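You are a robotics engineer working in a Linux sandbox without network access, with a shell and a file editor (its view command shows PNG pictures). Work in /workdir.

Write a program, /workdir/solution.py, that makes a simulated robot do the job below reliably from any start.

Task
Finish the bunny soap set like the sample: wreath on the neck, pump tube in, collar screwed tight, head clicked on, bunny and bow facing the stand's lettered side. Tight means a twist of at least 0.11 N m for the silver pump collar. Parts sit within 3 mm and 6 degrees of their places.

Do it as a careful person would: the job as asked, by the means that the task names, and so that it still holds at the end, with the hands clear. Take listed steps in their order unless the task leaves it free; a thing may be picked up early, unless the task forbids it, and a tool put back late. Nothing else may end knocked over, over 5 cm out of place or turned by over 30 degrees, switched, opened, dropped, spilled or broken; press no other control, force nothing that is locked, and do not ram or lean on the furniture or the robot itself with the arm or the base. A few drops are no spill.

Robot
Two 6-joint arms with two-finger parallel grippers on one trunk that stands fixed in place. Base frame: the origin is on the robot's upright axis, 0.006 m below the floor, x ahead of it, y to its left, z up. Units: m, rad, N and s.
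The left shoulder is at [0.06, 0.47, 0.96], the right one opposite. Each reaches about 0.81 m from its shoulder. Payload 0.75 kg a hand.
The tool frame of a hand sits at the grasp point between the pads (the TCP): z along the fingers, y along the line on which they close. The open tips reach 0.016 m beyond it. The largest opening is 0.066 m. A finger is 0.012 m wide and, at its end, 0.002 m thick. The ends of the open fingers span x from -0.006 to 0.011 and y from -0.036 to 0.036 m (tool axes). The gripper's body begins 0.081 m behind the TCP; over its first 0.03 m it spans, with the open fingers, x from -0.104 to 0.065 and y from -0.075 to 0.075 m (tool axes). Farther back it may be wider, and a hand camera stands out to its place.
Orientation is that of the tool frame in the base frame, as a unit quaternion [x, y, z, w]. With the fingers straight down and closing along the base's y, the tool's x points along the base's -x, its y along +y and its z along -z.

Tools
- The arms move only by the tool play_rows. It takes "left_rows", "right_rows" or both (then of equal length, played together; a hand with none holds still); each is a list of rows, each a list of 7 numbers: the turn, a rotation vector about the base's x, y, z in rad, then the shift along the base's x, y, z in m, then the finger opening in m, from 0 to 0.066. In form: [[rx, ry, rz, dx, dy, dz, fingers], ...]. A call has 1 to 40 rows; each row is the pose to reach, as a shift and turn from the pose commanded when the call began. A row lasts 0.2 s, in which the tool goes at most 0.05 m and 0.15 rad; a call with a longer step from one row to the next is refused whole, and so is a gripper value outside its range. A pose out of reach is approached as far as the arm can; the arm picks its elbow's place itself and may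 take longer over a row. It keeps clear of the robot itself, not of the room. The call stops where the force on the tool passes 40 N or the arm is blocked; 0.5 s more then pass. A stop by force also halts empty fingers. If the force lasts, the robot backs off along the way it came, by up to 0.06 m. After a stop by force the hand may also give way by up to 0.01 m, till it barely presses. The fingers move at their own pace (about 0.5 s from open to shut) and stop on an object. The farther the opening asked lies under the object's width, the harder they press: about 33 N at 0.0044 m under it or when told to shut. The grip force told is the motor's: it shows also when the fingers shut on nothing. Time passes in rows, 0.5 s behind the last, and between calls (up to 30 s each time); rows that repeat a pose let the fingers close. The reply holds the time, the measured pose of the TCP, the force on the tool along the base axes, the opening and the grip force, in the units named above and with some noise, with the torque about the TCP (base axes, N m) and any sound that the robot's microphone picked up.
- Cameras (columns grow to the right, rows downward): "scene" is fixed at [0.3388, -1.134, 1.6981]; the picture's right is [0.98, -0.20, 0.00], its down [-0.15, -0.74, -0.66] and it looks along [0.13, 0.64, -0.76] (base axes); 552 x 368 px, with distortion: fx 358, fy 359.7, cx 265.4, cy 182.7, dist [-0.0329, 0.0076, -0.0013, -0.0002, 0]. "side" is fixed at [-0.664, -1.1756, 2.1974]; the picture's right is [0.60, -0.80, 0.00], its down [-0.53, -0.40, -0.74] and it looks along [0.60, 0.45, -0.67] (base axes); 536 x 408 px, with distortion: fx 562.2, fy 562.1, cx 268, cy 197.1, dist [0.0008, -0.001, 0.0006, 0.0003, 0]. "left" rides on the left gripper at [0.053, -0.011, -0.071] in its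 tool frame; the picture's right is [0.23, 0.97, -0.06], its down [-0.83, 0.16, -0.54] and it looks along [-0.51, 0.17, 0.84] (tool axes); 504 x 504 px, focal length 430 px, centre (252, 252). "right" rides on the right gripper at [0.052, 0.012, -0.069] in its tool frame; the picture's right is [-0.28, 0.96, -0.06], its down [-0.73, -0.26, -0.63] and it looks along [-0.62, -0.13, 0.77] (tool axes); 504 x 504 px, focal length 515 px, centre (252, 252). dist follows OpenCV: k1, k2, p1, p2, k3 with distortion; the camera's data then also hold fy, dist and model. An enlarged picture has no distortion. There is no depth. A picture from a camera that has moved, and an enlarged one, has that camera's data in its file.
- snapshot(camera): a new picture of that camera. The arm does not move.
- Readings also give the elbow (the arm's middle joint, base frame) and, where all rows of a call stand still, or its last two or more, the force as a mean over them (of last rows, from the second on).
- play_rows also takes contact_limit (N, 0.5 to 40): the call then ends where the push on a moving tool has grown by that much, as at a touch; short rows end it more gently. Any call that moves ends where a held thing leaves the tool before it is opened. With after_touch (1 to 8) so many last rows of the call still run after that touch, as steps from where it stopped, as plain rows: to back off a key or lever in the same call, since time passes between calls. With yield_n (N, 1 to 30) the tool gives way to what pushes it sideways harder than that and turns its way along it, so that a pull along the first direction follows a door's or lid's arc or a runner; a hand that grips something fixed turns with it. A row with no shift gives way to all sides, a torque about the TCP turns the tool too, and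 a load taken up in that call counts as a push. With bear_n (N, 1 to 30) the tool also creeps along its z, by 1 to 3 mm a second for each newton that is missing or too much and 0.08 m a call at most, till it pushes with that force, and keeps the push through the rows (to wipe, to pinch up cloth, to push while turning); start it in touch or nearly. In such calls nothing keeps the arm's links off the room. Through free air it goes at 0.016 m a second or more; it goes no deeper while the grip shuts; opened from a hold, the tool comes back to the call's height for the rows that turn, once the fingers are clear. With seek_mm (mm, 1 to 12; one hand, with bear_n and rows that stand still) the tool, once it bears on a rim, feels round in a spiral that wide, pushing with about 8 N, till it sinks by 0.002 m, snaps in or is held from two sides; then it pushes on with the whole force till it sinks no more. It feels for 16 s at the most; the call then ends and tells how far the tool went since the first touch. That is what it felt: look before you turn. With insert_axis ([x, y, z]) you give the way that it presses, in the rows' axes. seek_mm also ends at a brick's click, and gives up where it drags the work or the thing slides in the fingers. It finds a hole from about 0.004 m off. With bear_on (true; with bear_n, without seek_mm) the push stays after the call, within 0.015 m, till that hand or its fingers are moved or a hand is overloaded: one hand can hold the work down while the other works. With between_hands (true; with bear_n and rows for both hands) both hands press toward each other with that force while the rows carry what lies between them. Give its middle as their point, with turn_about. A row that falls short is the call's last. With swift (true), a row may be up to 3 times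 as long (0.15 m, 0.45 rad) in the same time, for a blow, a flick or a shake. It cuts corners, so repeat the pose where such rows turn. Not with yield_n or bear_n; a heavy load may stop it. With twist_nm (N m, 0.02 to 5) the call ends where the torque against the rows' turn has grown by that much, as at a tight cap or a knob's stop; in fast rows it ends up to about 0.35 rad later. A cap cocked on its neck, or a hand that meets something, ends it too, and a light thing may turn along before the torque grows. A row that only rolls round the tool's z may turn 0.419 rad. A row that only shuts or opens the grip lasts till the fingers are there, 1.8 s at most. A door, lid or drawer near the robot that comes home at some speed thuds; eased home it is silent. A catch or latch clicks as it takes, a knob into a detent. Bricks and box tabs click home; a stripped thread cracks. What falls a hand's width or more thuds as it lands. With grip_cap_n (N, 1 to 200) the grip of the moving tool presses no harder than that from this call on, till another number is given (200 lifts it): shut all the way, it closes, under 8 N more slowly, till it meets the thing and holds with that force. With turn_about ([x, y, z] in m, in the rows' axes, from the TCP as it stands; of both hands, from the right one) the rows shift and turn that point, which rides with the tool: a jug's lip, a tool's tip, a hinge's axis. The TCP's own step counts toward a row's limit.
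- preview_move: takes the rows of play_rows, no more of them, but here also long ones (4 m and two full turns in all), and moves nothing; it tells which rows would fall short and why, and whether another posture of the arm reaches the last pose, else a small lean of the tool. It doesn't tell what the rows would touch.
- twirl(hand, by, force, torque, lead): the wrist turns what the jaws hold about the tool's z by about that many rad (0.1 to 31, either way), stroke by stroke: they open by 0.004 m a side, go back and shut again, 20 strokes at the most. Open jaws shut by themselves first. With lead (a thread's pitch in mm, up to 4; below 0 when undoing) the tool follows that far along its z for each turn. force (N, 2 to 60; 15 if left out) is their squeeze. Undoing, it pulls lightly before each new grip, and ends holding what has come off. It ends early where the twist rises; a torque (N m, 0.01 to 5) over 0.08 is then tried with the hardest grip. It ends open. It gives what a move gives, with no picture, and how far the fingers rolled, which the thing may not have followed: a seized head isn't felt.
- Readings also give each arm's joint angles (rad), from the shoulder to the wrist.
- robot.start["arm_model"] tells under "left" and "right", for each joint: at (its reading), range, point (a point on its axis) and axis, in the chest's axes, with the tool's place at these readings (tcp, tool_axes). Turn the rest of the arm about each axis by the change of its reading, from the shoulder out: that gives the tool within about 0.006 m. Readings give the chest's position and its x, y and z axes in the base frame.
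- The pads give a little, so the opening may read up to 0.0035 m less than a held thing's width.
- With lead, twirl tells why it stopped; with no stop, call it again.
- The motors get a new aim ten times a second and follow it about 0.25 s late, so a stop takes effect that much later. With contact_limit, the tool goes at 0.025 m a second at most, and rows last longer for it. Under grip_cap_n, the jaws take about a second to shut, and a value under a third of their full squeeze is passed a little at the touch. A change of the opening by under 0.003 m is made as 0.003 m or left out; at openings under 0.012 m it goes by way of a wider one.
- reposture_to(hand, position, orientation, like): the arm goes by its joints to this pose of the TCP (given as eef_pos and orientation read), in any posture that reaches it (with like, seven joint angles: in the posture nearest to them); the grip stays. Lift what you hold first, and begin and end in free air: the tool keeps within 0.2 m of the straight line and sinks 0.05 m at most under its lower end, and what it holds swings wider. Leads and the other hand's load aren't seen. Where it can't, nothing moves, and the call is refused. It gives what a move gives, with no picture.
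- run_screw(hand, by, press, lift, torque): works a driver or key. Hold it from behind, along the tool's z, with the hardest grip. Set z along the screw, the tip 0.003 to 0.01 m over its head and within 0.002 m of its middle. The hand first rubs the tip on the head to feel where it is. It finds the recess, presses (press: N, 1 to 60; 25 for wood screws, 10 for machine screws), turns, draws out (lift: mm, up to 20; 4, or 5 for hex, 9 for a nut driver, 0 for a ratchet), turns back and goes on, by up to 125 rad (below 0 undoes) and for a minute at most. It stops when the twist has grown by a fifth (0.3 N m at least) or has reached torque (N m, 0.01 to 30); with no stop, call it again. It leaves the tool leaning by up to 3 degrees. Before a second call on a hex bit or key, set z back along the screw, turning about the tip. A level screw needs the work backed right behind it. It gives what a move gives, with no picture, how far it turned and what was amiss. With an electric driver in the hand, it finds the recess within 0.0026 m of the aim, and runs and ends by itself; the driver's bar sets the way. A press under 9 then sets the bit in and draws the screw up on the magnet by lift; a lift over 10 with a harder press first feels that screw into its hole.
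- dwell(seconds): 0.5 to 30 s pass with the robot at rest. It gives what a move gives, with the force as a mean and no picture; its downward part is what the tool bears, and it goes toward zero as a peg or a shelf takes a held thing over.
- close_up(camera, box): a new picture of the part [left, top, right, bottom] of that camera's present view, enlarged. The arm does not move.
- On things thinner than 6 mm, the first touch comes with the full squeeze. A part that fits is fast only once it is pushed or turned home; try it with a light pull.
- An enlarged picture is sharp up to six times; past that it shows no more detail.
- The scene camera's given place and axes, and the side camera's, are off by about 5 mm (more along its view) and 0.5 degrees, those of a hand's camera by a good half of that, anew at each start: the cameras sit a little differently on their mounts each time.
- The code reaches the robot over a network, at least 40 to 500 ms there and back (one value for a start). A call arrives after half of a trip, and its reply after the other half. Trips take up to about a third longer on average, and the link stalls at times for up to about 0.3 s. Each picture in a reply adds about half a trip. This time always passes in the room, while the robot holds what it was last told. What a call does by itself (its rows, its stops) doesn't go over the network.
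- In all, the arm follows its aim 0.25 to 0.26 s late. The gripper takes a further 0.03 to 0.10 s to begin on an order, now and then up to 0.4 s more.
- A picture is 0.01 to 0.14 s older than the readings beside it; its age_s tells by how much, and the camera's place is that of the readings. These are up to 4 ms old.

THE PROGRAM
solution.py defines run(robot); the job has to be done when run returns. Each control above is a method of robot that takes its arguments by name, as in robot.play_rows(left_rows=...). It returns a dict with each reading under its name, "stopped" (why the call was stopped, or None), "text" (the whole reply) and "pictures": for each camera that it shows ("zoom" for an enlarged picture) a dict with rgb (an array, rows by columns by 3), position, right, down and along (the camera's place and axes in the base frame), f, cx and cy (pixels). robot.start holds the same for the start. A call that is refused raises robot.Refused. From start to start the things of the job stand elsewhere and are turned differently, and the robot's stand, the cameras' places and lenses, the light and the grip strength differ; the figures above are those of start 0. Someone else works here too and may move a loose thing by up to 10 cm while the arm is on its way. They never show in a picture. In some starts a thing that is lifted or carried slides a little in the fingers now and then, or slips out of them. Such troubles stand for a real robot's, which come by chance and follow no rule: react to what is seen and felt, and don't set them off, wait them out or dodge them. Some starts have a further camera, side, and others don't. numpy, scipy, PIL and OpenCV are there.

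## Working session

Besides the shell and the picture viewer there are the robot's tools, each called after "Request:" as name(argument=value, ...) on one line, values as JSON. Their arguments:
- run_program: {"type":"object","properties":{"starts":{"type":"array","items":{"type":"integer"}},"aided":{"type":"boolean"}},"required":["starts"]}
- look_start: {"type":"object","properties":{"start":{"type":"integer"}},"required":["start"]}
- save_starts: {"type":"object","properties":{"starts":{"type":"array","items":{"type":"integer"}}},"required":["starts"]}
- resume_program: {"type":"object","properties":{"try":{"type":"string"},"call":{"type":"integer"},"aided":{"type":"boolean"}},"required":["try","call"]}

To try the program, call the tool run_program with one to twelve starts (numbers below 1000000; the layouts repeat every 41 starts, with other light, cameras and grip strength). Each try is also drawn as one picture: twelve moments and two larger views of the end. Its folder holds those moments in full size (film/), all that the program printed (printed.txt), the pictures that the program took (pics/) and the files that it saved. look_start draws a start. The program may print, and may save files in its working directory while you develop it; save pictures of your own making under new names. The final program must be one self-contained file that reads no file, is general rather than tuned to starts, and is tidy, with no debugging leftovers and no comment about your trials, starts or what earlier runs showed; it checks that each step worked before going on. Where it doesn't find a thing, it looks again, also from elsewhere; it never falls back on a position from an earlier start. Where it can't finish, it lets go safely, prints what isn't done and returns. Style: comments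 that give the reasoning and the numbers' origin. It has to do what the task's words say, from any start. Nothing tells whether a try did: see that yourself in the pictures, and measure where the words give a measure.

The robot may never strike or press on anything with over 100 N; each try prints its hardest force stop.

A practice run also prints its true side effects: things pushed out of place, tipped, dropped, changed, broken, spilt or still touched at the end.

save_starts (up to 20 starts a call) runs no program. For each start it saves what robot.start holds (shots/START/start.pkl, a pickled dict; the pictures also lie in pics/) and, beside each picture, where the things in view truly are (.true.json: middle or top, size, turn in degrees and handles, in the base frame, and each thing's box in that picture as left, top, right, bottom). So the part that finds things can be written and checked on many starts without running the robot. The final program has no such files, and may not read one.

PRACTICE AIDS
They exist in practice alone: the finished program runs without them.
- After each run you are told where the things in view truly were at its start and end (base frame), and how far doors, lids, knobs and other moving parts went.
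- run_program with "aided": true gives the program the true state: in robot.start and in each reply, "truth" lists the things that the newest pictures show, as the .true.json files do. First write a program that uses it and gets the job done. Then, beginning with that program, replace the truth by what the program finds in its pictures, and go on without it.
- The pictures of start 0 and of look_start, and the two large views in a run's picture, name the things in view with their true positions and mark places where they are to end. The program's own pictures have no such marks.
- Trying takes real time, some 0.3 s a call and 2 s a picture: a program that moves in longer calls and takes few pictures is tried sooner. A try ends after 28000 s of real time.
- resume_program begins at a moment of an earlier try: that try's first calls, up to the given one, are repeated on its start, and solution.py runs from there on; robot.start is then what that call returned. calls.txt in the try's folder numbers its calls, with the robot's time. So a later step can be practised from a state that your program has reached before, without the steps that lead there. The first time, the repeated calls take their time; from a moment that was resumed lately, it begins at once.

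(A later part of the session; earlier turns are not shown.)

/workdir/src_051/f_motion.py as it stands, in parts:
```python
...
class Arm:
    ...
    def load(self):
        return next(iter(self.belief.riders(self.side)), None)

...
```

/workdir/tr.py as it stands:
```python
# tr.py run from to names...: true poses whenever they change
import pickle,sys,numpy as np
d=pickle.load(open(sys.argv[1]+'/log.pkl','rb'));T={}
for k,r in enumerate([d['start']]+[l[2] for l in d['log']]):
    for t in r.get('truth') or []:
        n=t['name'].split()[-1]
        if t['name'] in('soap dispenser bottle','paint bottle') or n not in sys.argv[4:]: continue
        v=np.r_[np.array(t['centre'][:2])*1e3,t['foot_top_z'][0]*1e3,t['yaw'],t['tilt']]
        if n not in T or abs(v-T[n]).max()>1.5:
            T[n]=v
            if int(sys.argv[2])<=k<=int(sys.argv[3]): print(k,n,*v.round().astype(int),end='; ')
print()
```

Request:
run_program(starts=[103,231,216,217,205,219,210,208], aided=true)

```text
start 103: the program ran to its end; ended at 1037 s after 647 calls; force stops 0; side effects: none; picture: runs/051_start103/film.png
truly, at the start (base frame, m): marble soap stand middle [0.503, 0.038, 0.763], turned -98.0 degrees; small bunny bottle middle [0.51, 0.181, 0.816], turned -98.0 degrees; paper rose wreath middle [0.385, -0.02, 0.761], turned 17.0 degrees; white pump tube middle [0.452, 0.283, 0.834], turned 73.0 degrees; purple satin bow middle [0.378, 0.097, 0.762], turned 69.0 degrees; oval guest soap middle [0.37, -0.231, 0.765], turned -24.0 degrees; silver pump collar middle [0.356, 0.035, 0.763], turned 163.0 degrees; silver pump head middle [0.378, -0.148, 0.764], turned 38.0 degrees; tall pump holder middle [0.452, 0.283, 0.813], turned -108.0 degrees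; sample soap set middle [0.474, -0.181, 0.852], turned -98.0 degrees; sealed sequin box middle [0.558, 0.369, 0.77], turned -67.0 degrees; black plastic tray middle [0.558, 0.369, 0.761], turned -67.0 degrees; glitter jar lid middle [0.553, 0.538, 0.879], turned -73.0 degrees; scalloped paper plate middle [0.687, 0.14, 0.803], turned -72.0 degrees; paint bottle cap middle [0.702, 0.457, 0.989], turned -28.0 degrees; paint bottle middle [0.702, 0.457, 0.944], turned -28.0 degrees
truly, at the end (base frame, m): marble soap stand middle [0.503, 0.038, 0.763], turned -98.0 degrees; small bunny bottle middle [0.506, 0.07, 0.825], turned -97.0 degrees; paper rose wreath middle [0.507, 0.07, 0.869], turned 104.0 degrees; white pump tube middle [0.506, 0.07, 0.848], turned 164.0 degrees; purple satin bow middle [0.503, 0.07, 0.896], turned -98.0 degrees; oval guest soap middle [0.498, 0.006, 0.774], turned -98.0 degrees; silver pump collar middle [0.506, 0.07, 0.882], turned -20.0 degrees; silver pump head middle [0.504, 0.056, 0.918], turned -99.0 degrees; sample soap set middle [0.474, -0.181, 0.852], turned -98.0 degrees; tall pump holder middle [0.452, 0.283, 0.813], turned -108.0 degrees; glitter jar lid middle [0.553, 0.538, 0.879], turned -73.0 degrees; scalloped paper plate middle [0.687, 0.14, 0.803], turned -72.0 degrees; sealed sequin box middle [0.558, 0.369, 0.77], turned -67.0 degrees; wrapped napkin pack middle [0.716, 0.148, 0.802], turned -71.0 degrees; glitter jar middle [0.553, 0.538, 0.819], turned -73.0 degrees; black plastic tray middle [0.558, 0.369, 0.761], turned -67.0 degrees
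truly, parts that move: white craft case lid turns from 0 (shut) to 105 (open) degrees: -0 at the start, -0 to -0 on the way, -0 at the end
wreath on the neck: the wreath is not to be seen where it should be
soap on the stand: stopped in row 4 (right hand): the held thing left the tool; the commanded pose is now the measured one
The soap set is finished.

start 231: the program ran to its end; ended at 1097 s after 685 calls; force stops 0; side effects: none; picture: runs/051_start231/film.png
truly, at the start (base frame, m): marble soap stand middle [0.37, 0.16, 0.762], turned -68.0 degrees; small bunny bottle middle [0.271, 0.152, 0.816], turned -172.0 degrees; paper rose wreath middle [0.22, 0.227, 0.76], turned -92.0 degrees; white pump tube middle [0.233, 0.364, 0.834], turned -172.0 degrees; purple satin bow middle [0.284, 0.084, 0.761], turned -161.0 degrees; oval guest soap middle [0.268, -0.169, 0.764], turned 3.0 degrees; silver pump collar middle [0.225, 0.067, 0.762], turned -69.0 degrees; silver pump head middle [0.228, -0.076, 0.763], turned 77.0 degrees; sample soap set middle [0.333, -0.045, 0.853], turned -86.0 degrees; paint bottle cap middle [0.465, 0.551, 0.988], turned -5.0 degrees; paint bottle middle [0.465, 0.551, 0.943], turned -5.0 degrees; paint bottle cap middle [0.518, 0.561, 0.988], turned 32.0 degrees; flat paintbrush middle [0.472, -0.08, 0.758], turned -64.0 degrees; tall pump holder middle [0.233, 0.364, 0.813], turned -123.0 degrees; paint bottle middle [0.518, 0.561, 0.943], turned 32.0 degrees; sealed sequin box middle [0.378, 0.444, 0.771], turned -107.0 degrees
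truly, at the end (base frame, m): marble soap stand middle [0.369, 0.161, 0.762], turned -68.0 degrees; small bunny bottle middle [0.358, 0.191, 0.825], turned -69.0 degrees; paper rose wreath middle [0.359, 0.191, 0.871], turned -3.0 degrees; white pump tube middle [0.358, 0.191, 0.849], turned -69.0 degrees; purple satin bow middle [0.356, 0.19, 0.898], turned -69.0 degrees; oval guest soap middle [0.382, 0.131, 0.773], turned -68.0 degrees; silver pump collar middle [0.358, 0.191, 0.884], turned -50.0 degrees; silver pump head middle [0.364, 0.178, 0.921], turned -69.0 degrees; sample soap set middle [0.331, -0.046, 0.853], turned -86.0 degrees; paint bottle cap middle [0.465, 0.551, 0.988], turned -5.0 degrees; tall pump holder middle [0.233, 0.364, 0.813], turned -123.0 degrees; paint bottle middle [0.465, 0.551, 0.943], turned -5.0 degrees; paint bottle cap middle [0.518, 0.561, 0.988], turned 32.0 degrees; sealed sequin box middle [0.378, 0.444, 0.771], turned -107.0 degrees; paint bottle middle [0.518, 0.561, 0.943], turned 32.0 degrees; paint bottle cap middle [0.465, 0.551, 0.853], turned -14.0 degrees
soap on the stand: the soap sits 2.1 mm and 10 degrees off
The soap set is finished.

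start 216: the program ran to its end; ended at 1002 s after 655 calls; force stops 0; side effects: none; picture: runs/051_start216/film.png
truly, at the start (base frame, m): marble soap stand middle [0.456, -0.111, 0.775], turned 7.0 degrees; small bunny bottle middle [0.446, 0.202, 0.827], turned 81.0 degrees; paper rose wreath middle [0.421, 0.12, 0.773], turned -97.0 degrees; white pump tube middle [0.536, 0.114, 0.844], turned -21.0 degrees; purple satin bow middle [0.508, -0.011, 0.774], turned 3.0 degrees; oval guest soap middle [0.409, -0.235, 0.777], turned 100.0 degrees; silver pump collar middle [0.414, 0.046, 0.775], turned -107.0 degrees; silver pump head middle [0.466, 0.064, 0.776], turned 173.0 degrees; sample soap set middle [0.49, -0.258, 0.862], turned -99.0 degrees; tall pump holder middle [0.563, 0.116, 0.824], turned -105.0 degrees; glitter jar lid middle [0.599, 0.385, 0.889], turned -96.0 degrees; flat paintbrush middle [0.685, -0.32, 0.771], turned 20.0 degrees; scalloped paper plate middle [0.713, 0.067, 0.816], turned -73.0 degrees; glitter jar middle [0.599, 0.385, 0.83], turned -96.0 degrees
truly, at the end (base frame, m): marble soap stand middle [0.456, -0.111, 0.775], turned 7.0 degrees; small bunny bottle middle [0.425, -0.114, 0.835], turned 7.0 degrees; paper rose wreath middle [0.426, -0.114, 0.879], turned 63.0 degrees; white pump tube middle [0.425, -0.115, 0.858], turned -95.0 degrees; purple satin bow middle [0.426, -0.117, 0.905], turned 10.0 degrees; oval guest soap middle [0.486, -0.108, 0.785], turned -175.0 degrees; silver pump collar middle [0.425, -0.114, 0.892], turned 77.0 degrees; silver pump head middle [0.439, -0.113, 0.927], turned 6.0 degrees; tall pump holder middle [0.563, 0.115, 0.824], turned -105.0 degrees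; sample soap set middle [0.49, -0.258, 0.862], turned -99.0 degrees; scalloped paper plate middle [0.713, 0.067, 0.816], turned -73.0 degrees; wrapped napkin pack middle [0.741, 0.074, 0.815], turned -72.0 degrees
wreath on the neck: the wreath is not to be seen where it should be
The soap set is finished.

start 217: the program ran to its end; ended at 1006 s after 589 calls; force stops 0; side effects: none; picture: runs/051_start217/film.png
truly, at the start (base frame, m): marble soap stand middle [0.488, 0.07, 0.772], turned -111.0 degrees; small bunny bottle middle [0.411, 0.329, 0.823], turned -57.0 degrees; paper rose wreath middle [0.358, 0.097, 0.769], turned 180.0 degrees; white pump tube middle [0.44, 0.221, 0.841], turned -71.0 degrees; purple satin bow middle [0.316, -0.148, 0.77], turned -162.0 degrees; oval guest soap middle [0.39, 0.003, 0.773], turned -36.0 degrees; silver pump collar middle [0.338, 0.181, 0.772], turned -63.0 degrees; silver pump head middle [0.327, 0.013, 0.772], turned 58.0 degrees; sample soap set middle [0.413, -0.145, 0.858], turned -104.0 degrees; tall pump holder middle [0.44, 0.221, 0.82], turned -87.0 degrees; flat paintbrush middle [0.594, -0.09, 0.768], turned -13.0 degrees; scalloped paper plate middle [0.643, 0.203, 0.812], turned -68.0 degrees; wrapped napkin pack middle [0.67, 0.212, 0.81], turned -67.0 degrees
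truly, at the end (base frame, m): marble soap stand middle [0.488, 0.07, 0.772], turned -111.0 degrees; small bunny bottle middle [0.498, 0.1, 0.832], turned -111.0 degrees; paper rose wreath middle [0.499, 0.1, 0.875], turned 156.0 degrees; white pump tube middle [0.498, 0.1, 0.855], turned 38.0 degrees; purple satin bow middle [0.495, 0.101, 0.902], turned -112.0 degrees; oval guest soap middle [0.477, 0.041, 0.782], turned 69.0 degrees; silver pump collar middle [0.498, 0.1, 0.888], turned 89.0 degrees; silver pump head middle [0.493, 0.087, 0.924], turned -111.0 degrees; sample soap set middle [0.413, -0.145, 0.858], turned -104.0 degrees; tall pump holder middle [0.44, 0.221, 0.82], turned -87.0 degrees; glitter jar lid middle [0.464, 0.555, 0.886], turned -78.0 degrees; flat paintbrush middle [0.594, -0.09, 0.768], turned -13.0 degrees; glitter jar middle [0.464, 0.555, 0.827], turned -78.0 degrees; scalloped paper plate middle [0.643, 0.203, 0.812], turned -68.0 degrees; wrapped napkin pack middle [0.67, 0.212, 0.81], turned -67.0 degrees; gel pen cap middle [0.705, 0.16, 0.769], turned 91.0 degrees
truly, parts that move: white craft case lid turns from 0 (shut) to 105 (open) degrees: -0 at the start, -0 to -0 on the way, -0 at the end
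bow on: the bow is not to be seen where it should be
The soap set is finished.

start 205: the program ran to its end; ended at 661 s after 378 calls; force stops 0; side effects: set bottle on the floor; set wreath on the floor; picture: runs/051_start205/film.png
truly, at the start (base frame, m): marble soap stand middle [0.512, 0.01, 0.773], turned -104.0 degrees; small bunny bottle middle [0.54, 0.134, 0.824], turned 108.0 degrees; paper rose wreath middle [0.468, 0.151, 0.771], turned -148.0 degrees; white pump tube middle [0.507, 0.276, 0.842], turned 143.0 degrees; purple satin bow middle [0.383, -0.092, 0.771], turned -163.0 degrees; oval guest soap middle [0.418, -0.035, 0.775], turned 36.0 degrees; silver pump collar middle [0.402, 0.157, 0.773], turned -159.0 degrees; silver pump head middle [0.346, -0.249, 0.774], turned 128.0 degrees; sample soap set middle [0.464, -0.21, 0.859], turned -97.0 degrees; tall pump holder middle [0.507, 0.276, 0.821], turned -107.0 degrees; sealed sequin box middle [0.632, 0.303, 0.781], turned -96.0 degrees; black plastic tray middle [0.632, 0.303, 0.771], turned -96.0 degrees; scalloped paper plate middle [0.704, 0.127, 0.811], turned -70.0 degrees; wrapped napkin pack middle [0.735, 0.137, 0.812], turned -69.0 degrees; flat paintbrush middle [0.647, -0.218, 0.769], turned 27.0 degrees; paint bottle cap middle [0.733, 0.408, 0.999], turned -12.0 degrees
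truly, at the end (base frame, m): 
bottle within both hands' reach: stopped in row 2 (left hand): the held thing left the tool; the commanded pose is now the measured one
bottle within both hands' reach: the bottle does not go in
bottle within both hands' reach: stopped in row 1 (left hand): the held thing left the tool; the commanded pose is now the measured one
bottle within both hands' reach: not found: bottle, fallen bottle
bottle within both hands' reach: not found: bottle, fallen bottle
Not done: bottle within both hands' reach, pump tube in, collar on, collar screwed tight, bow on, head on, head clicked, soap on the stand, bottle on the stand, all parts in their places

start 219: the program ran to its end; ended at 1137 s after 684 calls; force stops 0; side effects: none; picture: runs/051_start219/film.png
truly, at the start (base frame, m): marble soap stand middle [0.418, -0.055, 0.761], turned -157.0 degrees; small bunny bottle middle [0.355, 0.23, 0.82], turned -104.0 degrees; paper rose wreath middle [0.359, 0.149, 0.758], turned -80.0 degrees; white pump tube middle [0.456, 0.12, 0.84], turned -165.0 degrees; purple satin bow middle [0.349, 0.06, 0.759], turned 28.0 degrees; oval guest soap middle [0.296, 0.015, 0.763], turned 66.0 degrees; silver pump collar middle [0.299, -0.127, 0.761], turned 4.0 degrees; silver pump head middle [0.279, -0.19, 0.762], turned 19.0 degrees; tall pump holder middle [0.456, 0.12, 0.817], turned -94.0 degrees; sample soap set middle [0.386, -0.223, 0.861], turned -97.0 degrees; sealed sequin box middle [0.501, 0.286, 0.768], turned -117.0 degrees; black plastic tray middle [0.501, 0.286, 0.758], turned -117.0 degrees; scalloped paper plate middle [0.62, 0.106, 0.801], turned -71.0 degrees
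truly, at the end (base frame, m): marble soap stand middle [0.418, -0.055, 0.761], turned -157.0 degrees; small bunny bottle middle [0.452, -0.042, 0.83], turned -156.0 degrees; paper rose wreath middle [0.451, -0.041, 0.88], turned 99.0 degrees; white pump tube middle [0.452, -0.042, 0.856], turned -172.0 degrees; purple satin bow middle [0.451, -0.039, 0.91], turned -156.0 degrees; oval guest soap middle [0.385, -0.069, 0.773], turned -157.0 degrees; silver pump collar middle [0.452, -0.042, 0.895], turned -55.0 degrees; silver pump head middle [0.438, -0.048, 0.935], turned -157.0 degrees; sample soap set middle [0.386, -0.223, 0.861], turned -97.0 degrees; tall pump holder middle [0.456, 0.12, 0.817], turned -94.0 degrees; sealed sequin box middle [0.501, 0.286, 0.768], turned -117.0 degrees; black plastic tray middle [0.501, 0.286, 0.758], turned -117.0 degrees; scalloped paper plate middle [0.62, 0.106, 0.801], turned -71.0 degrees; flat paintbrush middle [0.629, -0.232, 0.756], turned -11.0 degrees; wrapped napkin pack middle [0.647, 0.113, 0.798], turned -70.0 degrees
truly, parts that move: white craft case lid turns from 0 (shut) to 105 (open) degrees: -0 at the start, -0 to -0 on the way, -0 at the end
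The soap set is finished.

start 210: the program ran to its end; ended at 967 s after 582 calls; force stops 0; side effects: none; picture: runs/051_start210/film.png
truly, at the start (base frame, m): marble soap stand middle [0.486, -0.007, 0.777], turned -113.0 degrees; small bunny bottle middle [0.447, 0.151, 0.837], turned -74.0 degrees; paper rose wreath middle [0.375, -0.051, 0.775], turned -85.0 degrees; white pump tube middle [0.408, 0.25, 0.857], turned 108.0 degrees; purple satin bow middle [0.396, 0.058, 0.776], turned 104.0 degrees; oval guest soap middle [0.517, 0.126, 0.779], turned -102.0 degrees; silver pump collar middle [0.337, 0.073, 0.777], turned 73.0 degrees; silver pump head middle [0.33, -0.218, 0.778], turned 134.0 degrees; sample soap set middle [0.445, -0.19, 0.877], turned -97.0 degrees; tall pump holder middle [0.408, 0.25, 0.833], turned -100.0 degrees; flat paintbrush middle [0.586, -0.278, 0.772], turned -45.0 degrees
truly, at the end (base frame, m): marble soap stand middle [0.486, -0.007, 0.777], turned -113.0 degrees; small bunny bottle middle [0.499, 0.026, 0.846], turned -113.0 degrees; paper rose wreath middle [0.498, 0.025, 0.896], turned -105.0 degrees; white pump tube middle [0.499, 0.026, 0.873], turned 138.0 degrees; purple satin bow middle [0.496, 0.027, 0.927], turned -111.0 degrees; oval guest soap middle [0.472, -0.038, 0.789], turned -113.0 degrees; silver pump collar middle [0.499, 0.026, 0.911], turned 65.0 degrees; silver pump head middle [0.492, 0.012, 0.951], turned -115.0 degrees; tall pump holder middle [0.408, 0.25, 0.833], turned -100.0 degrees; scalloped paper plate middle [0.666, 0.098, 0.817], turned -72.0 degrees; sample soap set middle [0.445, -0.19, 0.877], turned -97.0 degrees; wrapped napkin pack middle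 [0.694, 0.106, 0.815], turned -71.0 degrees; sealed sequin box middle [0.547, 0.341, 0.783], turned -79.0 degrees; black plastic tray middle [0.547, 0.341, 0.774], turned -79.0 degrees; gel pen cap middle [0.722, 0.05, 0.774], turned 87.0 degrees; flat paintbrush middle [0.586, -0.278, 0.772], turned -45.0 degrees
truly, parts that move: white craft case lid turns from 0 (shut) to 105 (open) degrees: -0 at the start, -0 to -0 on the way, -0 at the end
The soap set is finished.

start 208: the program ran to its end; ended at 1430 s after 752 calls; force stops 0; side effects: none; picture: runs/051_start208/film.png
truly, at the start (base frame, m): marble soap stand middle [0.428, 0.045, 0.77], turned 160.0 degrees; small bunny bottle middle [0.494, 0.203, 0.821], turned -44.0 degrees; paper rose wreath middle [0.327, -0.047, 0.768], turned 179.0 degrees; white pump tube middle [0.372, 0.276, 0.839], turned -128.0 degrees; purple satin bow middle [0.323, 0.037, 0.769], turned 113.0 degrees; oval guest soap middle [0.407, 0.154, 0.772], turned 71.0 degrees; silver pump collar middle [0.484, 0.142, 0.77], turned -121.0 degrees; silver pump head middle [0.314, 0.157, 0.771], turned -130.0 degrees; tall pump holder middle [0.372, 0.276, 0.819], turned -90.0 degrees; sample soap set middle [0.436, -0.108, 0.856], turned -96.0 degrees; sealed sequin box middle [0.524, 0.416, 0.778], turned -40.0 degrees; paint bottle cap middle [0.659, 0.46, 0.996], turned -21.0 degrees; paint bottle middle [0.659, 0.46, 0.952], turned -21.0 degrees; black plastic tray middle [0.524, 0.416, 0.769], turned -40.0 degrees; glitter jar lid middle [0.486, 0.558, 0.877], turned -83.0 degrees; scalloped paper plate middle [0.635, 0.202, 0.812], turned -72.0 degrees
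truly, at the end (base frame, m): marble soap stand middle [0.428, 0.045, 0.77], turned 160.0 degrees; small bunny bottle middle [0.311, 0.096, 0.821], turned 31.0 degrees; paper rose wreath middle [0.31, 0.096, 0.864], turned -156.0 degrees; white pump tube middle [0.311, 0.095, 0.844], turned 66.0 degrees; purple satin bow middle [0.312, 0.093, 0.89], turned 32.0 degrees; oval guest soap middle [0.407, 0.154, 0.772], turned 71.0 degrees; silver pump collar middle [0.311, 0.096, 0.877], turned 149.0 degrees; silver pump head middle [0.318, 0.106, 0.902], turned 44.0 degrees; sample soap set middle [0.436, -0.108, 0.856], turned -96.0 degrees; tall pump holder middle [0.372, 0.276, 0.819], turned -89.0 degrees; glitter jar lid middle [0.486, 0.558, 0.877], turned -83.0 degrees; paint bottle cap middle [0.659, 0.46, 0.996], turned -21.0 degrees; sealed sequin box middle [0.524, 0.416, 0.778], turned -40.0 degrees; glitter jar middle [0.486, 0.558, 0.822], turned -83.0 degrees; black plastic tray middle [0.524, 0.416, 0.769], turned -40.0 degrees; paint bottle middle [0.659, 0.46, 0.952], turned -21.0 degrees
head on: the head is not to be seen where it should be
head on: not found: head
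head on: not found: head
head on: not found: head
head on: not found: head
Not done: head on, head clicked, soap on the stand, bottle on the stand, all parts in their places
```

```bash
cd /workdir; python3 tr.py runs/051_start205 0 900 bottle | cut -c1-3000; grep -n "recover\|> grasp\|> place\| ! \|seek\|choose" runs/051_start205/dev.txt | cut -c1-170 | head -50
```

```text
0 bottle 540 134 765 108 0; 115 bottle 538 134 785 106 0; 117 bottle 536 133 765 102 0; 147 bottle 535 134 786 101 0; 149 bottle 536 134 794 101 0; 150 bottle 385 72 802 154 1; 151 bottle 384 70 794 154 0; 153 bottle 382 67 780 154 1; 157 bottle 384 68 790 153 1; 158 bottle 383 71 780 154 1; 159 bottle 384 69 780 154 1; 162 bottle 385 70 791 154 1; 163 bottle 384 71 780 154 1; 164 bottle 385 69 780 153 0; 167 bottle 386 68 790 153 1; 168 bottle 385 69 780 154 2; 171 bottle 387 68 780 154 2; 172 bottle 385 69 779 153 3; 174 bottle 387 67 780 153 2; 176 bottle 385 68 791 154 1; 177 bottle 395 59 955 153 3; 178 bottle 373 87 931 154 1; 179 bottle 332 357 1012 151 7; 180 bottle 335 362 1018 151 4; 181 bottle 386 74 791 18 5; 183 bottle 382 67 789 17 3; 185 bottle 382 68 780 20 4; 186 bottle 381 64 779 20 4; 192 bottle 383 65 778 19 5; 195 bottle 400 85 779 21 3; 196 bottle 394 77 777 20 7; 197 bottle 176 -90 29 131 96; 
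34:44 seek sample False [-2000.     0.  2000.] 0
35:44 seek stand True [524.7  13.1 758. ] -103
36:44 seek bottle True [550.3 143.5 757.9] 0
37:44 seek holder False [-2000.     0.  2000.] 0
38:44 seek tube False [-2000.     0.  2000.] 0
39:44 seek wreath True [474.  161.9 758.7] 15
40:44 seek soap True [432.3 -30.5 758.2] 40
41:44 seek bow True [390.3 -92.1 764. ] -162
42:44 seek collar True [406.6 158.8 763.6] 0
43:44 seek head True [ 361.8 -259.4  763.7] 128
53:50 seek sample False [-2000.     0.  2000.] 0
54:50 seek holder True [511.1 277.1 763.8] 73
55:50 seek tube True [511.3 277.8 876.1] 0
67:56 seek sample False [-2000.     0.  2000.] 0
78:62 seek sample True [ 470.2 -209.2  764.4] -97
79:62 < choose (wreath bottle) = (left/h15/p12/t315/c2.7 bottle)
80:62 < choose (wreath bottle None) = (left/h15/p12/t315/c2.7 bottle)
81:62 > grasp (left wreath left/h15/p12/t315/c2.7)
104:77 > place (left wreath bottle 21)
145:97 < choose (bottle [390.  70.] None) = (left/h120/p-12/t330/c0.2 [390.  70.])
146:97 > grasp (left bottle left/h120/p-12/t330/c0.2)
180:116 > place (left bottle [390.  70.] 22)
181:117 ! l [537.8 140.6 918.1] F -3 3 0 T 0.03 o 0.0 23  {'stopped': 'stopped in row 2 (left hand): the held thing left the tool; the commanded pose is now the measured 
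182:117 > recover (stopped in row 2 (left hand): the held thing left the tool; the commanded pose is now the measured one)
199:129 seek bottle True [540.4 135.6 766.1] -8
202:129 < choose (bottle [390.  70.] None) = (left/h180/p-12/t45/c0.2 [390.  70.])
203:129 > grasp (left bottle left/h180/p-12/t45/c0.2)
236:148 > place (left bottle [390.  70.] 3)
290:176 > recover (the bottle does not go in)
297:180 < choose (bottle [390.  70.] left/h180/p-12/t45/c0.2) = (left/h180/p-12/t270/c6.2 [390.  70.])
298:180 > place (left bottle [390.  70.] 18)
323:197 ! l [384.6  77.3 907.2] F 0 0 -1 T 0.0 o 0.0 26  {'stopped': 'stopped in row 1 (left hand): the held thing left the tool; the commanded pose is now the measured o
324:197 > recover (stopped in row 1 (left hand): the held thing left the tool; the commanded pose is now the measured one)
340:208 seek bottle False [389.4  67.2 765.8] -90
341:208 seek fallen bottle False [-2000.     0.  2000.] 0
352:216 seek bottle False [388.5  67.  765.7] -90
353:216 seek fallen bottle False [-2000.     0.  2000.] 0
364:222 seek bottle False [388.4  66.6 765.8] -90
365:222 seek fallen bottle False [-2000.     0.  2000.] 0
378:230 seek bottle False [388.6  66.7 765.8] -90
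379:230 seek fallen bottle False [-2000.     0.  2000.] 0
387:236 seek bottle False [388.9  66.9 765.4] -90
388:236 seek fallen bottle False [-2000.     0.  2000.] 0
398:242 seek bottle False [388.9  67.1 765.7] -90
399:242 seek fallen bottle False [-2000.     0.  2000.] 0
408:248 seek bottle False [388.9  67.  765.7] -90
409:248 seek fallen bottle False [-2000.     0.  2000.] 0
423:256 seek bottle False [389.   67.1 765.9] -90
424:256 seek fallen bottle False [-2000.     0.  2000.] 0
434:262 seek bottle False [389.2  67.  765.9] -90
```

View /workdir/runs/051_start205/film.png

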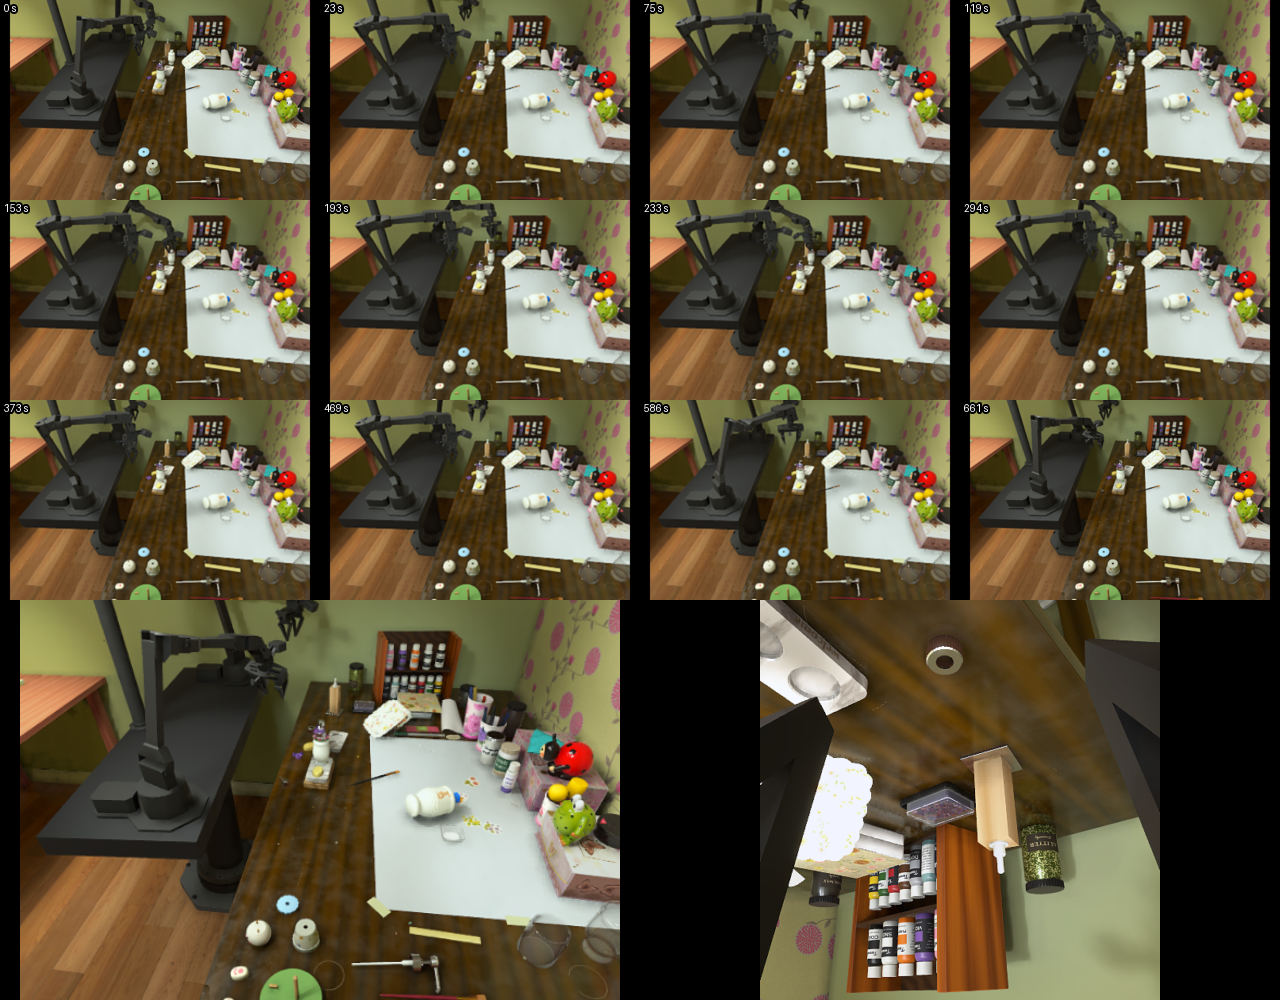

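```bash
cd /workdir && python3 tr.py runs/051_start205 0 900 collar soap bow head | cut -c1-1500; sed -n '236,322p' runs/051_start205/dev.txt | grep -v " step " | cut -c1-110 | head -50
```

```text
0 bow 383 -92 765 -163 0; 0 soap 418 -35 765 36 0; 0 collar 402 157 765 -159 0; 0 head 346 -249 765 128 0; 64 collar 389 92 765 -156 0; 162 collar 391 91 765 -156 0; 164 collar 392 89 765 -156 0; 167 collar 394 88 765 -156 0; 196 collar 395 86 765 -156 7; 197 collar 419 102 765 -153 0; 
148 > place (left bottle [390.  70.] 3)
149 . l [531.7 137.2 915.8] F 1 -2 -5 T -0.03 o 22.7 31  
150 . l [384.1  71.  924.2] F -5 8 -2 T -0.03 o 22.7 31  
151 . l [382.6  69.3 916.8] F 2 -2 2 T 0.03 o 22.7 30  
152 fit wreath 0.49 chi 0 0.5d 0.1mm
152 fit bottle 0.64 chi 2 0.2d 0.5mm
152 fit wreath 0.49 chi 0 1.3d 0.2mm
152 fit bottle 0.64 chi 3 0.7d 1.7mm
153 . l [380.6  67.6 902.4] F 1 -1 4 T 0.06 o 22.7 31  
154 . l [381.1  65.4 901.9] F 1 -5 15 T 0.12 o 22.7 31  
155 fit wreath 0.48 chi 1 0.7d 0.3mm
155 fit bottle 0.67 chi 6 1.5d 2.8mm
155 fit wreath 0.50 chi 0 2.8d 1.5mm
155 fit bottle 0.67 chi 6 0.9d 2.4mm
155 trim 2.4 0 2.4 q3 1.13
156 . l [381.2  65.3 901.9] F 2 -6 14 T 0.1 o 22.7 31  
156 < sink ([385.6  66.6 889.4]) = 0.01404
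157 . l [383.1  66.6 913. ] F -2 2 -4 T -0.05 o 22.7 31  
158 . l [381.9  70.2 901.9] F 4 -7 4 T 0.08 o 22.7 31  
159 . l [382.3  68.5 901.5] F 0 -3 15 T 0.13 o 23.1 32  
160 fit wreath 0.48 chi 0 0.5d 0.1mm
160 fit bottle 0.68 chi 6 1.5d 2.9mm
160 fit wreath 0.49 chi 0 1.7d 1.0mm
160 fit bottle 0.68 chi 1 0.4d 0.9mm
160 trim 1.3 0 1.3 q3 1.18
161 . l [382.3  68.3 901.5] F -1 -2 11 T 0.12 o 23.1 32  
161 < sink ([385.5  67.1 889.5]) = 0.01345
162 . l [383.8  69.4 912.6] F -2 2 -3 T -0.02 o 22.7 32  
163 . l [382.   71.1 901.8] F 6 -8 1 T 0.0 o 22.7 31  
164 . l [383.1  69.1 901.2] F 0 -2 12 T 0.01 o 23.1 32  
165 fit wreath 0.49 chi 1 0.3d 0.3mm
165 fit bottle 0.70 chi 3 1.1d 1.9mm
165 fit wreath 0.49 chi 0 0.6d 0.9mm
165 fit bottle 0.70 chi 1 0.7d 1.3mm
165 trim 0.7 0 0.7 q3 1.21
166 . l [383.1  69.  901.2] F 0 -2 11 T 0.04 o 23.1 32  
166 < sink ([385.6  67.2 889.4]) = 0.01362
167 . l [383.1  68.2 912.3] F 0 0 -5 T -0.04 o 22.7 32  
168 . l [382.7  71.  902. ] F 5 -9 1 T 0.02 o 22.7 31  
169 . l [384.2  69.8 901.7] F 3 -4 12 T 0.11 o 23.1 32  
170 fit wreath 0.49 chi 1 1.0d 0.3mm
170 fit bottle 0.70 chi 0 0.3d 0.3mm
170 fit wreath 0.49 chi 0 1.2d 0.5mm
170 fit bottle 0.70 chi 0 0.5d 0.6mm
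171 . l [384.1  70.  901.7] F 3 -3 11 T -0.03 o 22.7 32  
172 . l [381.8  71.8 901.7] F 0 1 8 T -0.06 o 22.7 31  
172 trim 3.6 2 0.8 q3 1.24
173 . l [382.5  69.5 901.3] F -6 7 10 T -0.01 o 22.7 32  
174 . l [383.9  67.6 900.6] F -3 1 17 T 0.11 o 22.7 32  
175 . l [384.   67.2 900.5] F -2 3 7 T -0.04 o 23.1 32  
```

```bash
cd /workdir && grep -n "recover\|> grasp\|> place\| ! \|choose" runs/051_start208/dev.txt | cut -c1-150 | tail -14; python3 tr.py runs/051_start208 350 900 bottle head bow | cut -c1-3000
```

```text
504:263 ! r [ 178.4 -164.6  985.4] F -1 0 -3 T 0.01 o 65.6 0 {'hand': 'right', 'position': [0.179658460655952, -0.16222029632265475, 0.996502298754836
558:284 < choose (bow bottle None) = (right/h0/p24/t0/c16.1 bottle)
559:284 > grasp (right bow right/h0/p24/t0/c16.1)
584:299 > place (right bow bottle 0)
637:318 < choose (head bottle) = (left/h345/p12/t0/c2.3 bottle)
654:324 < choose (head bottle None) = (left/h345/p12/t0/c2.4 bottle)
655:324 > grasp (left head left/h345/p12/t0/c2.4)
680:340 > place (left head bottle 0)
835:400 > recover (the head is not to be seen where it should be)
962:494 > recover (not found: head)
1073:578 > recover (not found: head)
1183:661 > recover (not found: head)
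1295:745 > recover (not found: head)
1300:748 > recover (None)
350 head 324 106 917 32 0; 351 head 323 104 917 31 0; 355 head 323 103 913 31 1; 358 head 324 102 932 31 1; 359 head 324 104 921 31 1; 363 head 323 105 919 31 0; 366 head 324 104 913 31 0; 369 bottle 312 97 780 32 0; 369 bow 314 95 901 32 0; 369 head 324 104 930 32 0; 370 bottle 310 96 772 31 0; 370 bow 312 93 893 31 0; 370 head 322 103 921 31 0; 374 bottle 311 96 763 31 0; 374 bow 312 93 884 32 0; 376 head 322 101 921 31 1; 378 head 320 104 921 31 0; 379 head 322 102 919 31 0; 381 head 322 105 915 31 0; 382 head 322 107 906 32 13; 383 head 319 107 877 42 74; 384 head 319 106 877 44 76; 385 head 318 106 877 44 78; 
```

```bash
cd /workdir && sed -n '680,835p' runs/051_start208/dev.txt | grep -v "fit \(wreath\|collar\|bow\)" | cut -c1-100 | head -110; python3 - <<'E'
import pickle,numpy as np
d=pickle.load(open('/workdir/runs/051_start208/log.pkl','rb'))
for k in range(340,384):
    r=d['log'][k-1][2];o=[]
    for t in r.get('truth') or []:
        n=t['name'].split()[-1]
        if t['name'] in('white pump tube','silver pump head','small bunny bottle'):
            c=np.array(t['centre'])*1e3
            if n=='head': c[:2]-=14.75*.927*np.array([np.cos(np.radians(t['yaw'])),np.sin(np.radians(t['yaw']))])
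            o.append(f"{n} {c[0]:.1f} {c[1]:.1f} {t['foot_top_z'][0]*1e3:.0f}-{t['foot_top_z'][1]*1e3:.0f} t{t['tilt']}")
    if k in(351,353,354,355,356,357,363,365,366,367,368,379,380,381,382): print(k,*o,sep=' | ')
E
```

```text
340 > place (left head bottle 0)
341 . l [312.9  95.9 967.6] F -3 6 -2 T -0.03 o 20.1 16  
342 . l [310.6  97.1 965.5] F 5 -8 0 T -0.02 o 20.1 16  
343 fit head 0.66 chi 1 1.0d 0.1mm
343 fit head 0.66 chi 0 1.1d 1.0mm
344 fit tube 0.64 chi 1 0.1d 0.4mm
344 fit tube 0.64 chi 2 0.2d 0.6mm
345 . l [310.3 102.1 950.1] F 1 -1 3 T 0.04 o 20.1 15  
346 . l [312.2  99.7 940.5] F 1 -1 3 T 0.04 o 20.1 16  
347 fit head 0.66 chi 0 0.3d 0.0mm
347 fit head 0.67 chi 0 0.8d 0.5mm
348 fit tube 0.60 chi 0 0.1d 0.1mm
348 fit tube 0.60 chi 0 0.4d 0.2mm
349 . l [312.8 100.6 939.5] F 1 -2 2 T 0.04 o 20.1 15  
350 . l [311.7 101.6 938.1] F 1 -2 2 T 0.04 o 20.1 16  
351 . l [310.5 100.  937.9] F 0 1 2 T 0.07 o 20.1 15  
352 . l [311.4  99.1 938. ] F 0 -1 2 T 0.07 o 20.1 15  
353 . l [311.   99.3 937.3] F 2 -3 2 T 0.06 o 20.1 15  
354 . l [311.4 100.1 937.5] F -1 1 1 T 0.0 o 20.1 15  
354 trim 0.9 6 0.5 q3 1.55
355 . l [310.9  98.8 934.5] F 1 -1 3 T 0.02 o 20.1 15  
355 step 1.2 4.0
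356 . l [311.2  99.1 934.1] F 1 0 7 T 0.03 o 20.1 15  
356 step 0.8 4.1
357 . l [311.1  99.1 933.8] F 2 -4 5 T 0.04 o 20.1 16  
357 < sink ([311.6  98.6 931.3]) = 0.004138
358 . l [312.1  97.3 953.9] F 0 0 -4 T -0.03 o 20.1 15  
359 . l [311.2 100.2 942.4] F 0 0 2 T 0.04 o 20.1 15  
360 fit head 0.69 chi 0 0.1d 0.1mm
360 fit head 0.69 chi 0 0.8d 0.8mm
361 fit tube 0.63 chi 0 0.1d 0.2mm
361 fit tube 0.61 chi 0 0.1d 0.3mm
362 . l [311.  100.3 941.4] F 0 1 2 T -0.04 o 20.1 16  
363 . l [311.  100.5 939.9] F -3 3 -1 T -0.02 o 20.1 16  
364 . l [311.  100.5 939.9] F -1 4 0 T -0.08 o 20.1 16  
365 . l [311.5 100.3 940. ] F 1 -1 2 T 0.07 o 20.1 15  
365 trim 0.4 4 0.1 q3 1.56
366 . l [311.9 100.  934.1] F -1 3 0 T -0.07 o 20.1 15  
366 step 0.3 1.1
367 . l [312.1  99.2 933.5] F 1 0 8 T 0.01 o 20.1 16  
367 step 1.1 3.6
368 . l [311.8  98.8 933.5] F 1 -1 0 T -0.03 o 20.1 15  
368 < sink ([312.   98.9 931.3]) = 0.003624
369 . l [311.3  99.5 950.8] F 0 0 -5 T -0.02 o 20.1 16  
370 . l [310.1  98.4 942.7] F 0 -1 0 T 0.02 o 20.1 16  
371 fit head 0.68 chi 0 0.2d 0.1mm
371 fit head 0.68 chi 0 0.8d 0.8mm
372 fit tube 0.40 chi 5 0.3d 0.9mm
372 fit tube 0.62 chi 0 0.1d 0.1mm
373 . l [310.2  98.5 942.7] F 1 0 0 T 0.02 o 20.1 16  
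374 . l [310.3  99.5 942.8] F -3 5 -1 T 0.0 o 20.1 16  
375 . l [309.4  98.9 942.9] F 0 0 1 T 0.01 o 20.1 16  
376 . l [309.4  96.8 942.9] F 2 -2 2 T -0.02 o 20.1 16  
377 . l [309.2  97.3 942.7] F 2 -3 1 T -0.04 o 20.1 16  
378 . l [307.8  99.9 942.4] F -2 3 -1 T -0.02 o 20.1 15  
378 trim 0.3 6 2.6 q3 1.55
379 . l [309.9  97.9 940.4] F -1 2 0 T 0.05 o 20.1 15  
379 step 0.6 2.2
380 . l [311.   96.5 939.5] F -1 1 3 T 0.05 o 20.1 16  
380 step 2.5 1.4
381 . l [310.1 100.5 936.5] F 0 1 0 T -0.01 o 20.1 15  
381 step 2.4 -1.5
381 < sink ([311.4  98.3 931.2]) = -0.001507
381 < sink ([311.4  98.3 931.2]) = -0.001507
381 > release (left bottle)
382 . l [309.6 101.  936.6] F -2 3 0 T 0.0 o 27.2 0  
383 . l [309.6  98.7 963.5] F 0 0 -4 T -0.03 o 27.2 0  
384 fit tube 0.50 chi 1 0.2d 0.3mm
384 fit head 0.29 chi 3 2.0d 1.6mm
384 fit tube 0.50 chi 1 0.2d 0.3mm
384 fit head 0.34 chi 6 10.8d 6.2mm
384 > inspect (head)
385 . l [308.6 100.2 981.5] F 0 0 -4 T -0.06 o 27.2 0  
386 . l [258.8  78.7 982.5] F -2 6 0 T 0.07 o 27.2 0  
387 . l [259.8  77.1 980.1] F 0 0 2 T 0.08 o 27.2 0  
388 . l [258.7  76.5 979.7] F 0 1 1 T 0.06 o 66.0 0  
388 < view ([311.  100.  917.5] (bottle wreath tube collar bow head) 0.9599 None) = left
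389 fit bottle 0.62 chi 3 0.5d 1.2mm
389 fit tube 0.59 chi 6 0.2d 0.8mm
389 fit head 0.33 chi 8 6.7d 2.1mm
389 fit bottle 0.68 chi 1 0.2d 5.6mm
389 fit tube 0.63 chi 0 0.1d 0.1mm
389 fit head 0.33 chi 9 7.1d 3.6mm
390 fit head 0.32 chi 9 6.6d 3.4mm
390 fit head 0.33 chi 7 11.3d 3.4mm
391 . l [322.3 153.2 987.6] F -4 3 -1 T 0.09 o 66.0 0  
392 . l [320.1 153.1 978. ] F -4 4 -2 T 0.1 o 66.0 0  
392 < view ([312.3 100.9 917.4] (bottle wreath tube collar bow head) 0.9599 -1.571) = left
393 fit bottle 0.57 chi 0 0.6d 1.6mm
393 fit tube 0.42 chi 0 0.3d 0.3mm
393 fit head 0.27 chi 5 6.4d 3.7mm
393 fit bottle 0.59 chi 0 0.6d 1.5mm
393 fit tube 0.40 chi 0 0.2d 0.2mm
393 fit head 0.27 chi 5 6.4d 3.7mm
394 fit head 0.27 chi 5 6.3d 3.8mm
394 fit head 0.30 chi 9 26.9d 3.7mm
395 . l [ 329.   357.1 1056.5] F 5 -2 2 T 0.01 o 66.0 0  
396 . l [ 328.4  356.  1051.5] F 0 0 0 T 0.0 o 66.0 0  
397 . r [304.2  38.3 981.2] F -4 -8 -2 T -0.05 o 65.6 0  
398 . r [307.7  35.9 981.3] F 2 3 -2 T -0.05 o 65.6 0  
398 < view ([313.2 102.  917.4] (bottle wreath tube collar bow head) 0.9599 1.571) = right
399 fit tube 0.57 chi 0 0.1d 0.1mm
399 fit head 0.24 chi 5 8.3d 4.4mm
399 fit tube 0.57 chi 0 0.2d 0.1mm
399 fit head 0.23 chi 5 8.2d 4.4mm
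400 fit head 0.23 chi 4 6.7d 3.7mm
400 fit head 0.28 chi 9 26.4d 3.9mm
400 > recover (the head is not to be seen where it should be)
351 | bottle 312.0 98.0 763-880 t0 | tube 312.0 97.0 774-914 t0 | head 311.3 97.0 917-933 t0
353 | bottle 312.0 98.0 763-880 t0 | tube 312.0 97.0 774-914 t0 | head 311.3 97.0 916-933 t0
354 | bottle 312.0 98.0 763-880 t0 | tube 312.0 97.0 774-914 t0 | head 312.3 97.0 916-933 t0
355 | bottle 312.0 98.0 763-880 t0 | tube 312.0 97.0 774-914 t0 | head 311.3 96.0 913-930 t1
356 | bottle 312.0 98.0 763-880 t0 | tube 312.0 97.0 774-914 t0 | head 311.3 96.0 913-929 t1
357 | bottle 312.0 98.0 763-880 t0 | tube 312.0 97.0 774-914 t0 | head 311.3 96.0 912-929 t1
363 | bottle 312.0 98.0 763-880 t0 | tube 312.0 97.0 774-914 t0 | head 311.3 98.0 919-936 t0
365 | bottle 312.0 98.0 763-880 t0 | tube 312.0 97.0 774-914 t0 | head 312.3 97.0 919-936 t1
366 | bottle 312.0 98.0 763-880 t0 | tube 312.0 97.0 774-914 t0 | head 312.3 97.0 913-930 t0
367 | bottle 312.0 97.0 763-880 t0 | tube 312.0 97.0 774-914 t0 | head 312.3 96.0 912-929 t0
368 | bottle 312.0 97.0 763-880 t0 | tube 312.0 97.0 774-914 t0 | head 312.3 96.0 912-929 t0
379 | bottle 311.0 96.0 763-880 t0 | tube 311.0 95.0 774-914 t0 | head 310.3 95.0 919-936 t0
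380 | bottle 311.0 96.0 763-880 t0 | tube 311.0 95.0 774-914 t0 | head 311.3 94.0 918-935 t1
381 | bottle 311.0 96.0 763-880 t0 | tube 311.0 95.0 774-914 t0 | head 310.3 98.0 915-932 t0
382 | bottle 311.0 96.0 763-880 t0 | tube 311.0 95.0 774-914 t0 | head 310.4 99.8 906-933 t13
```

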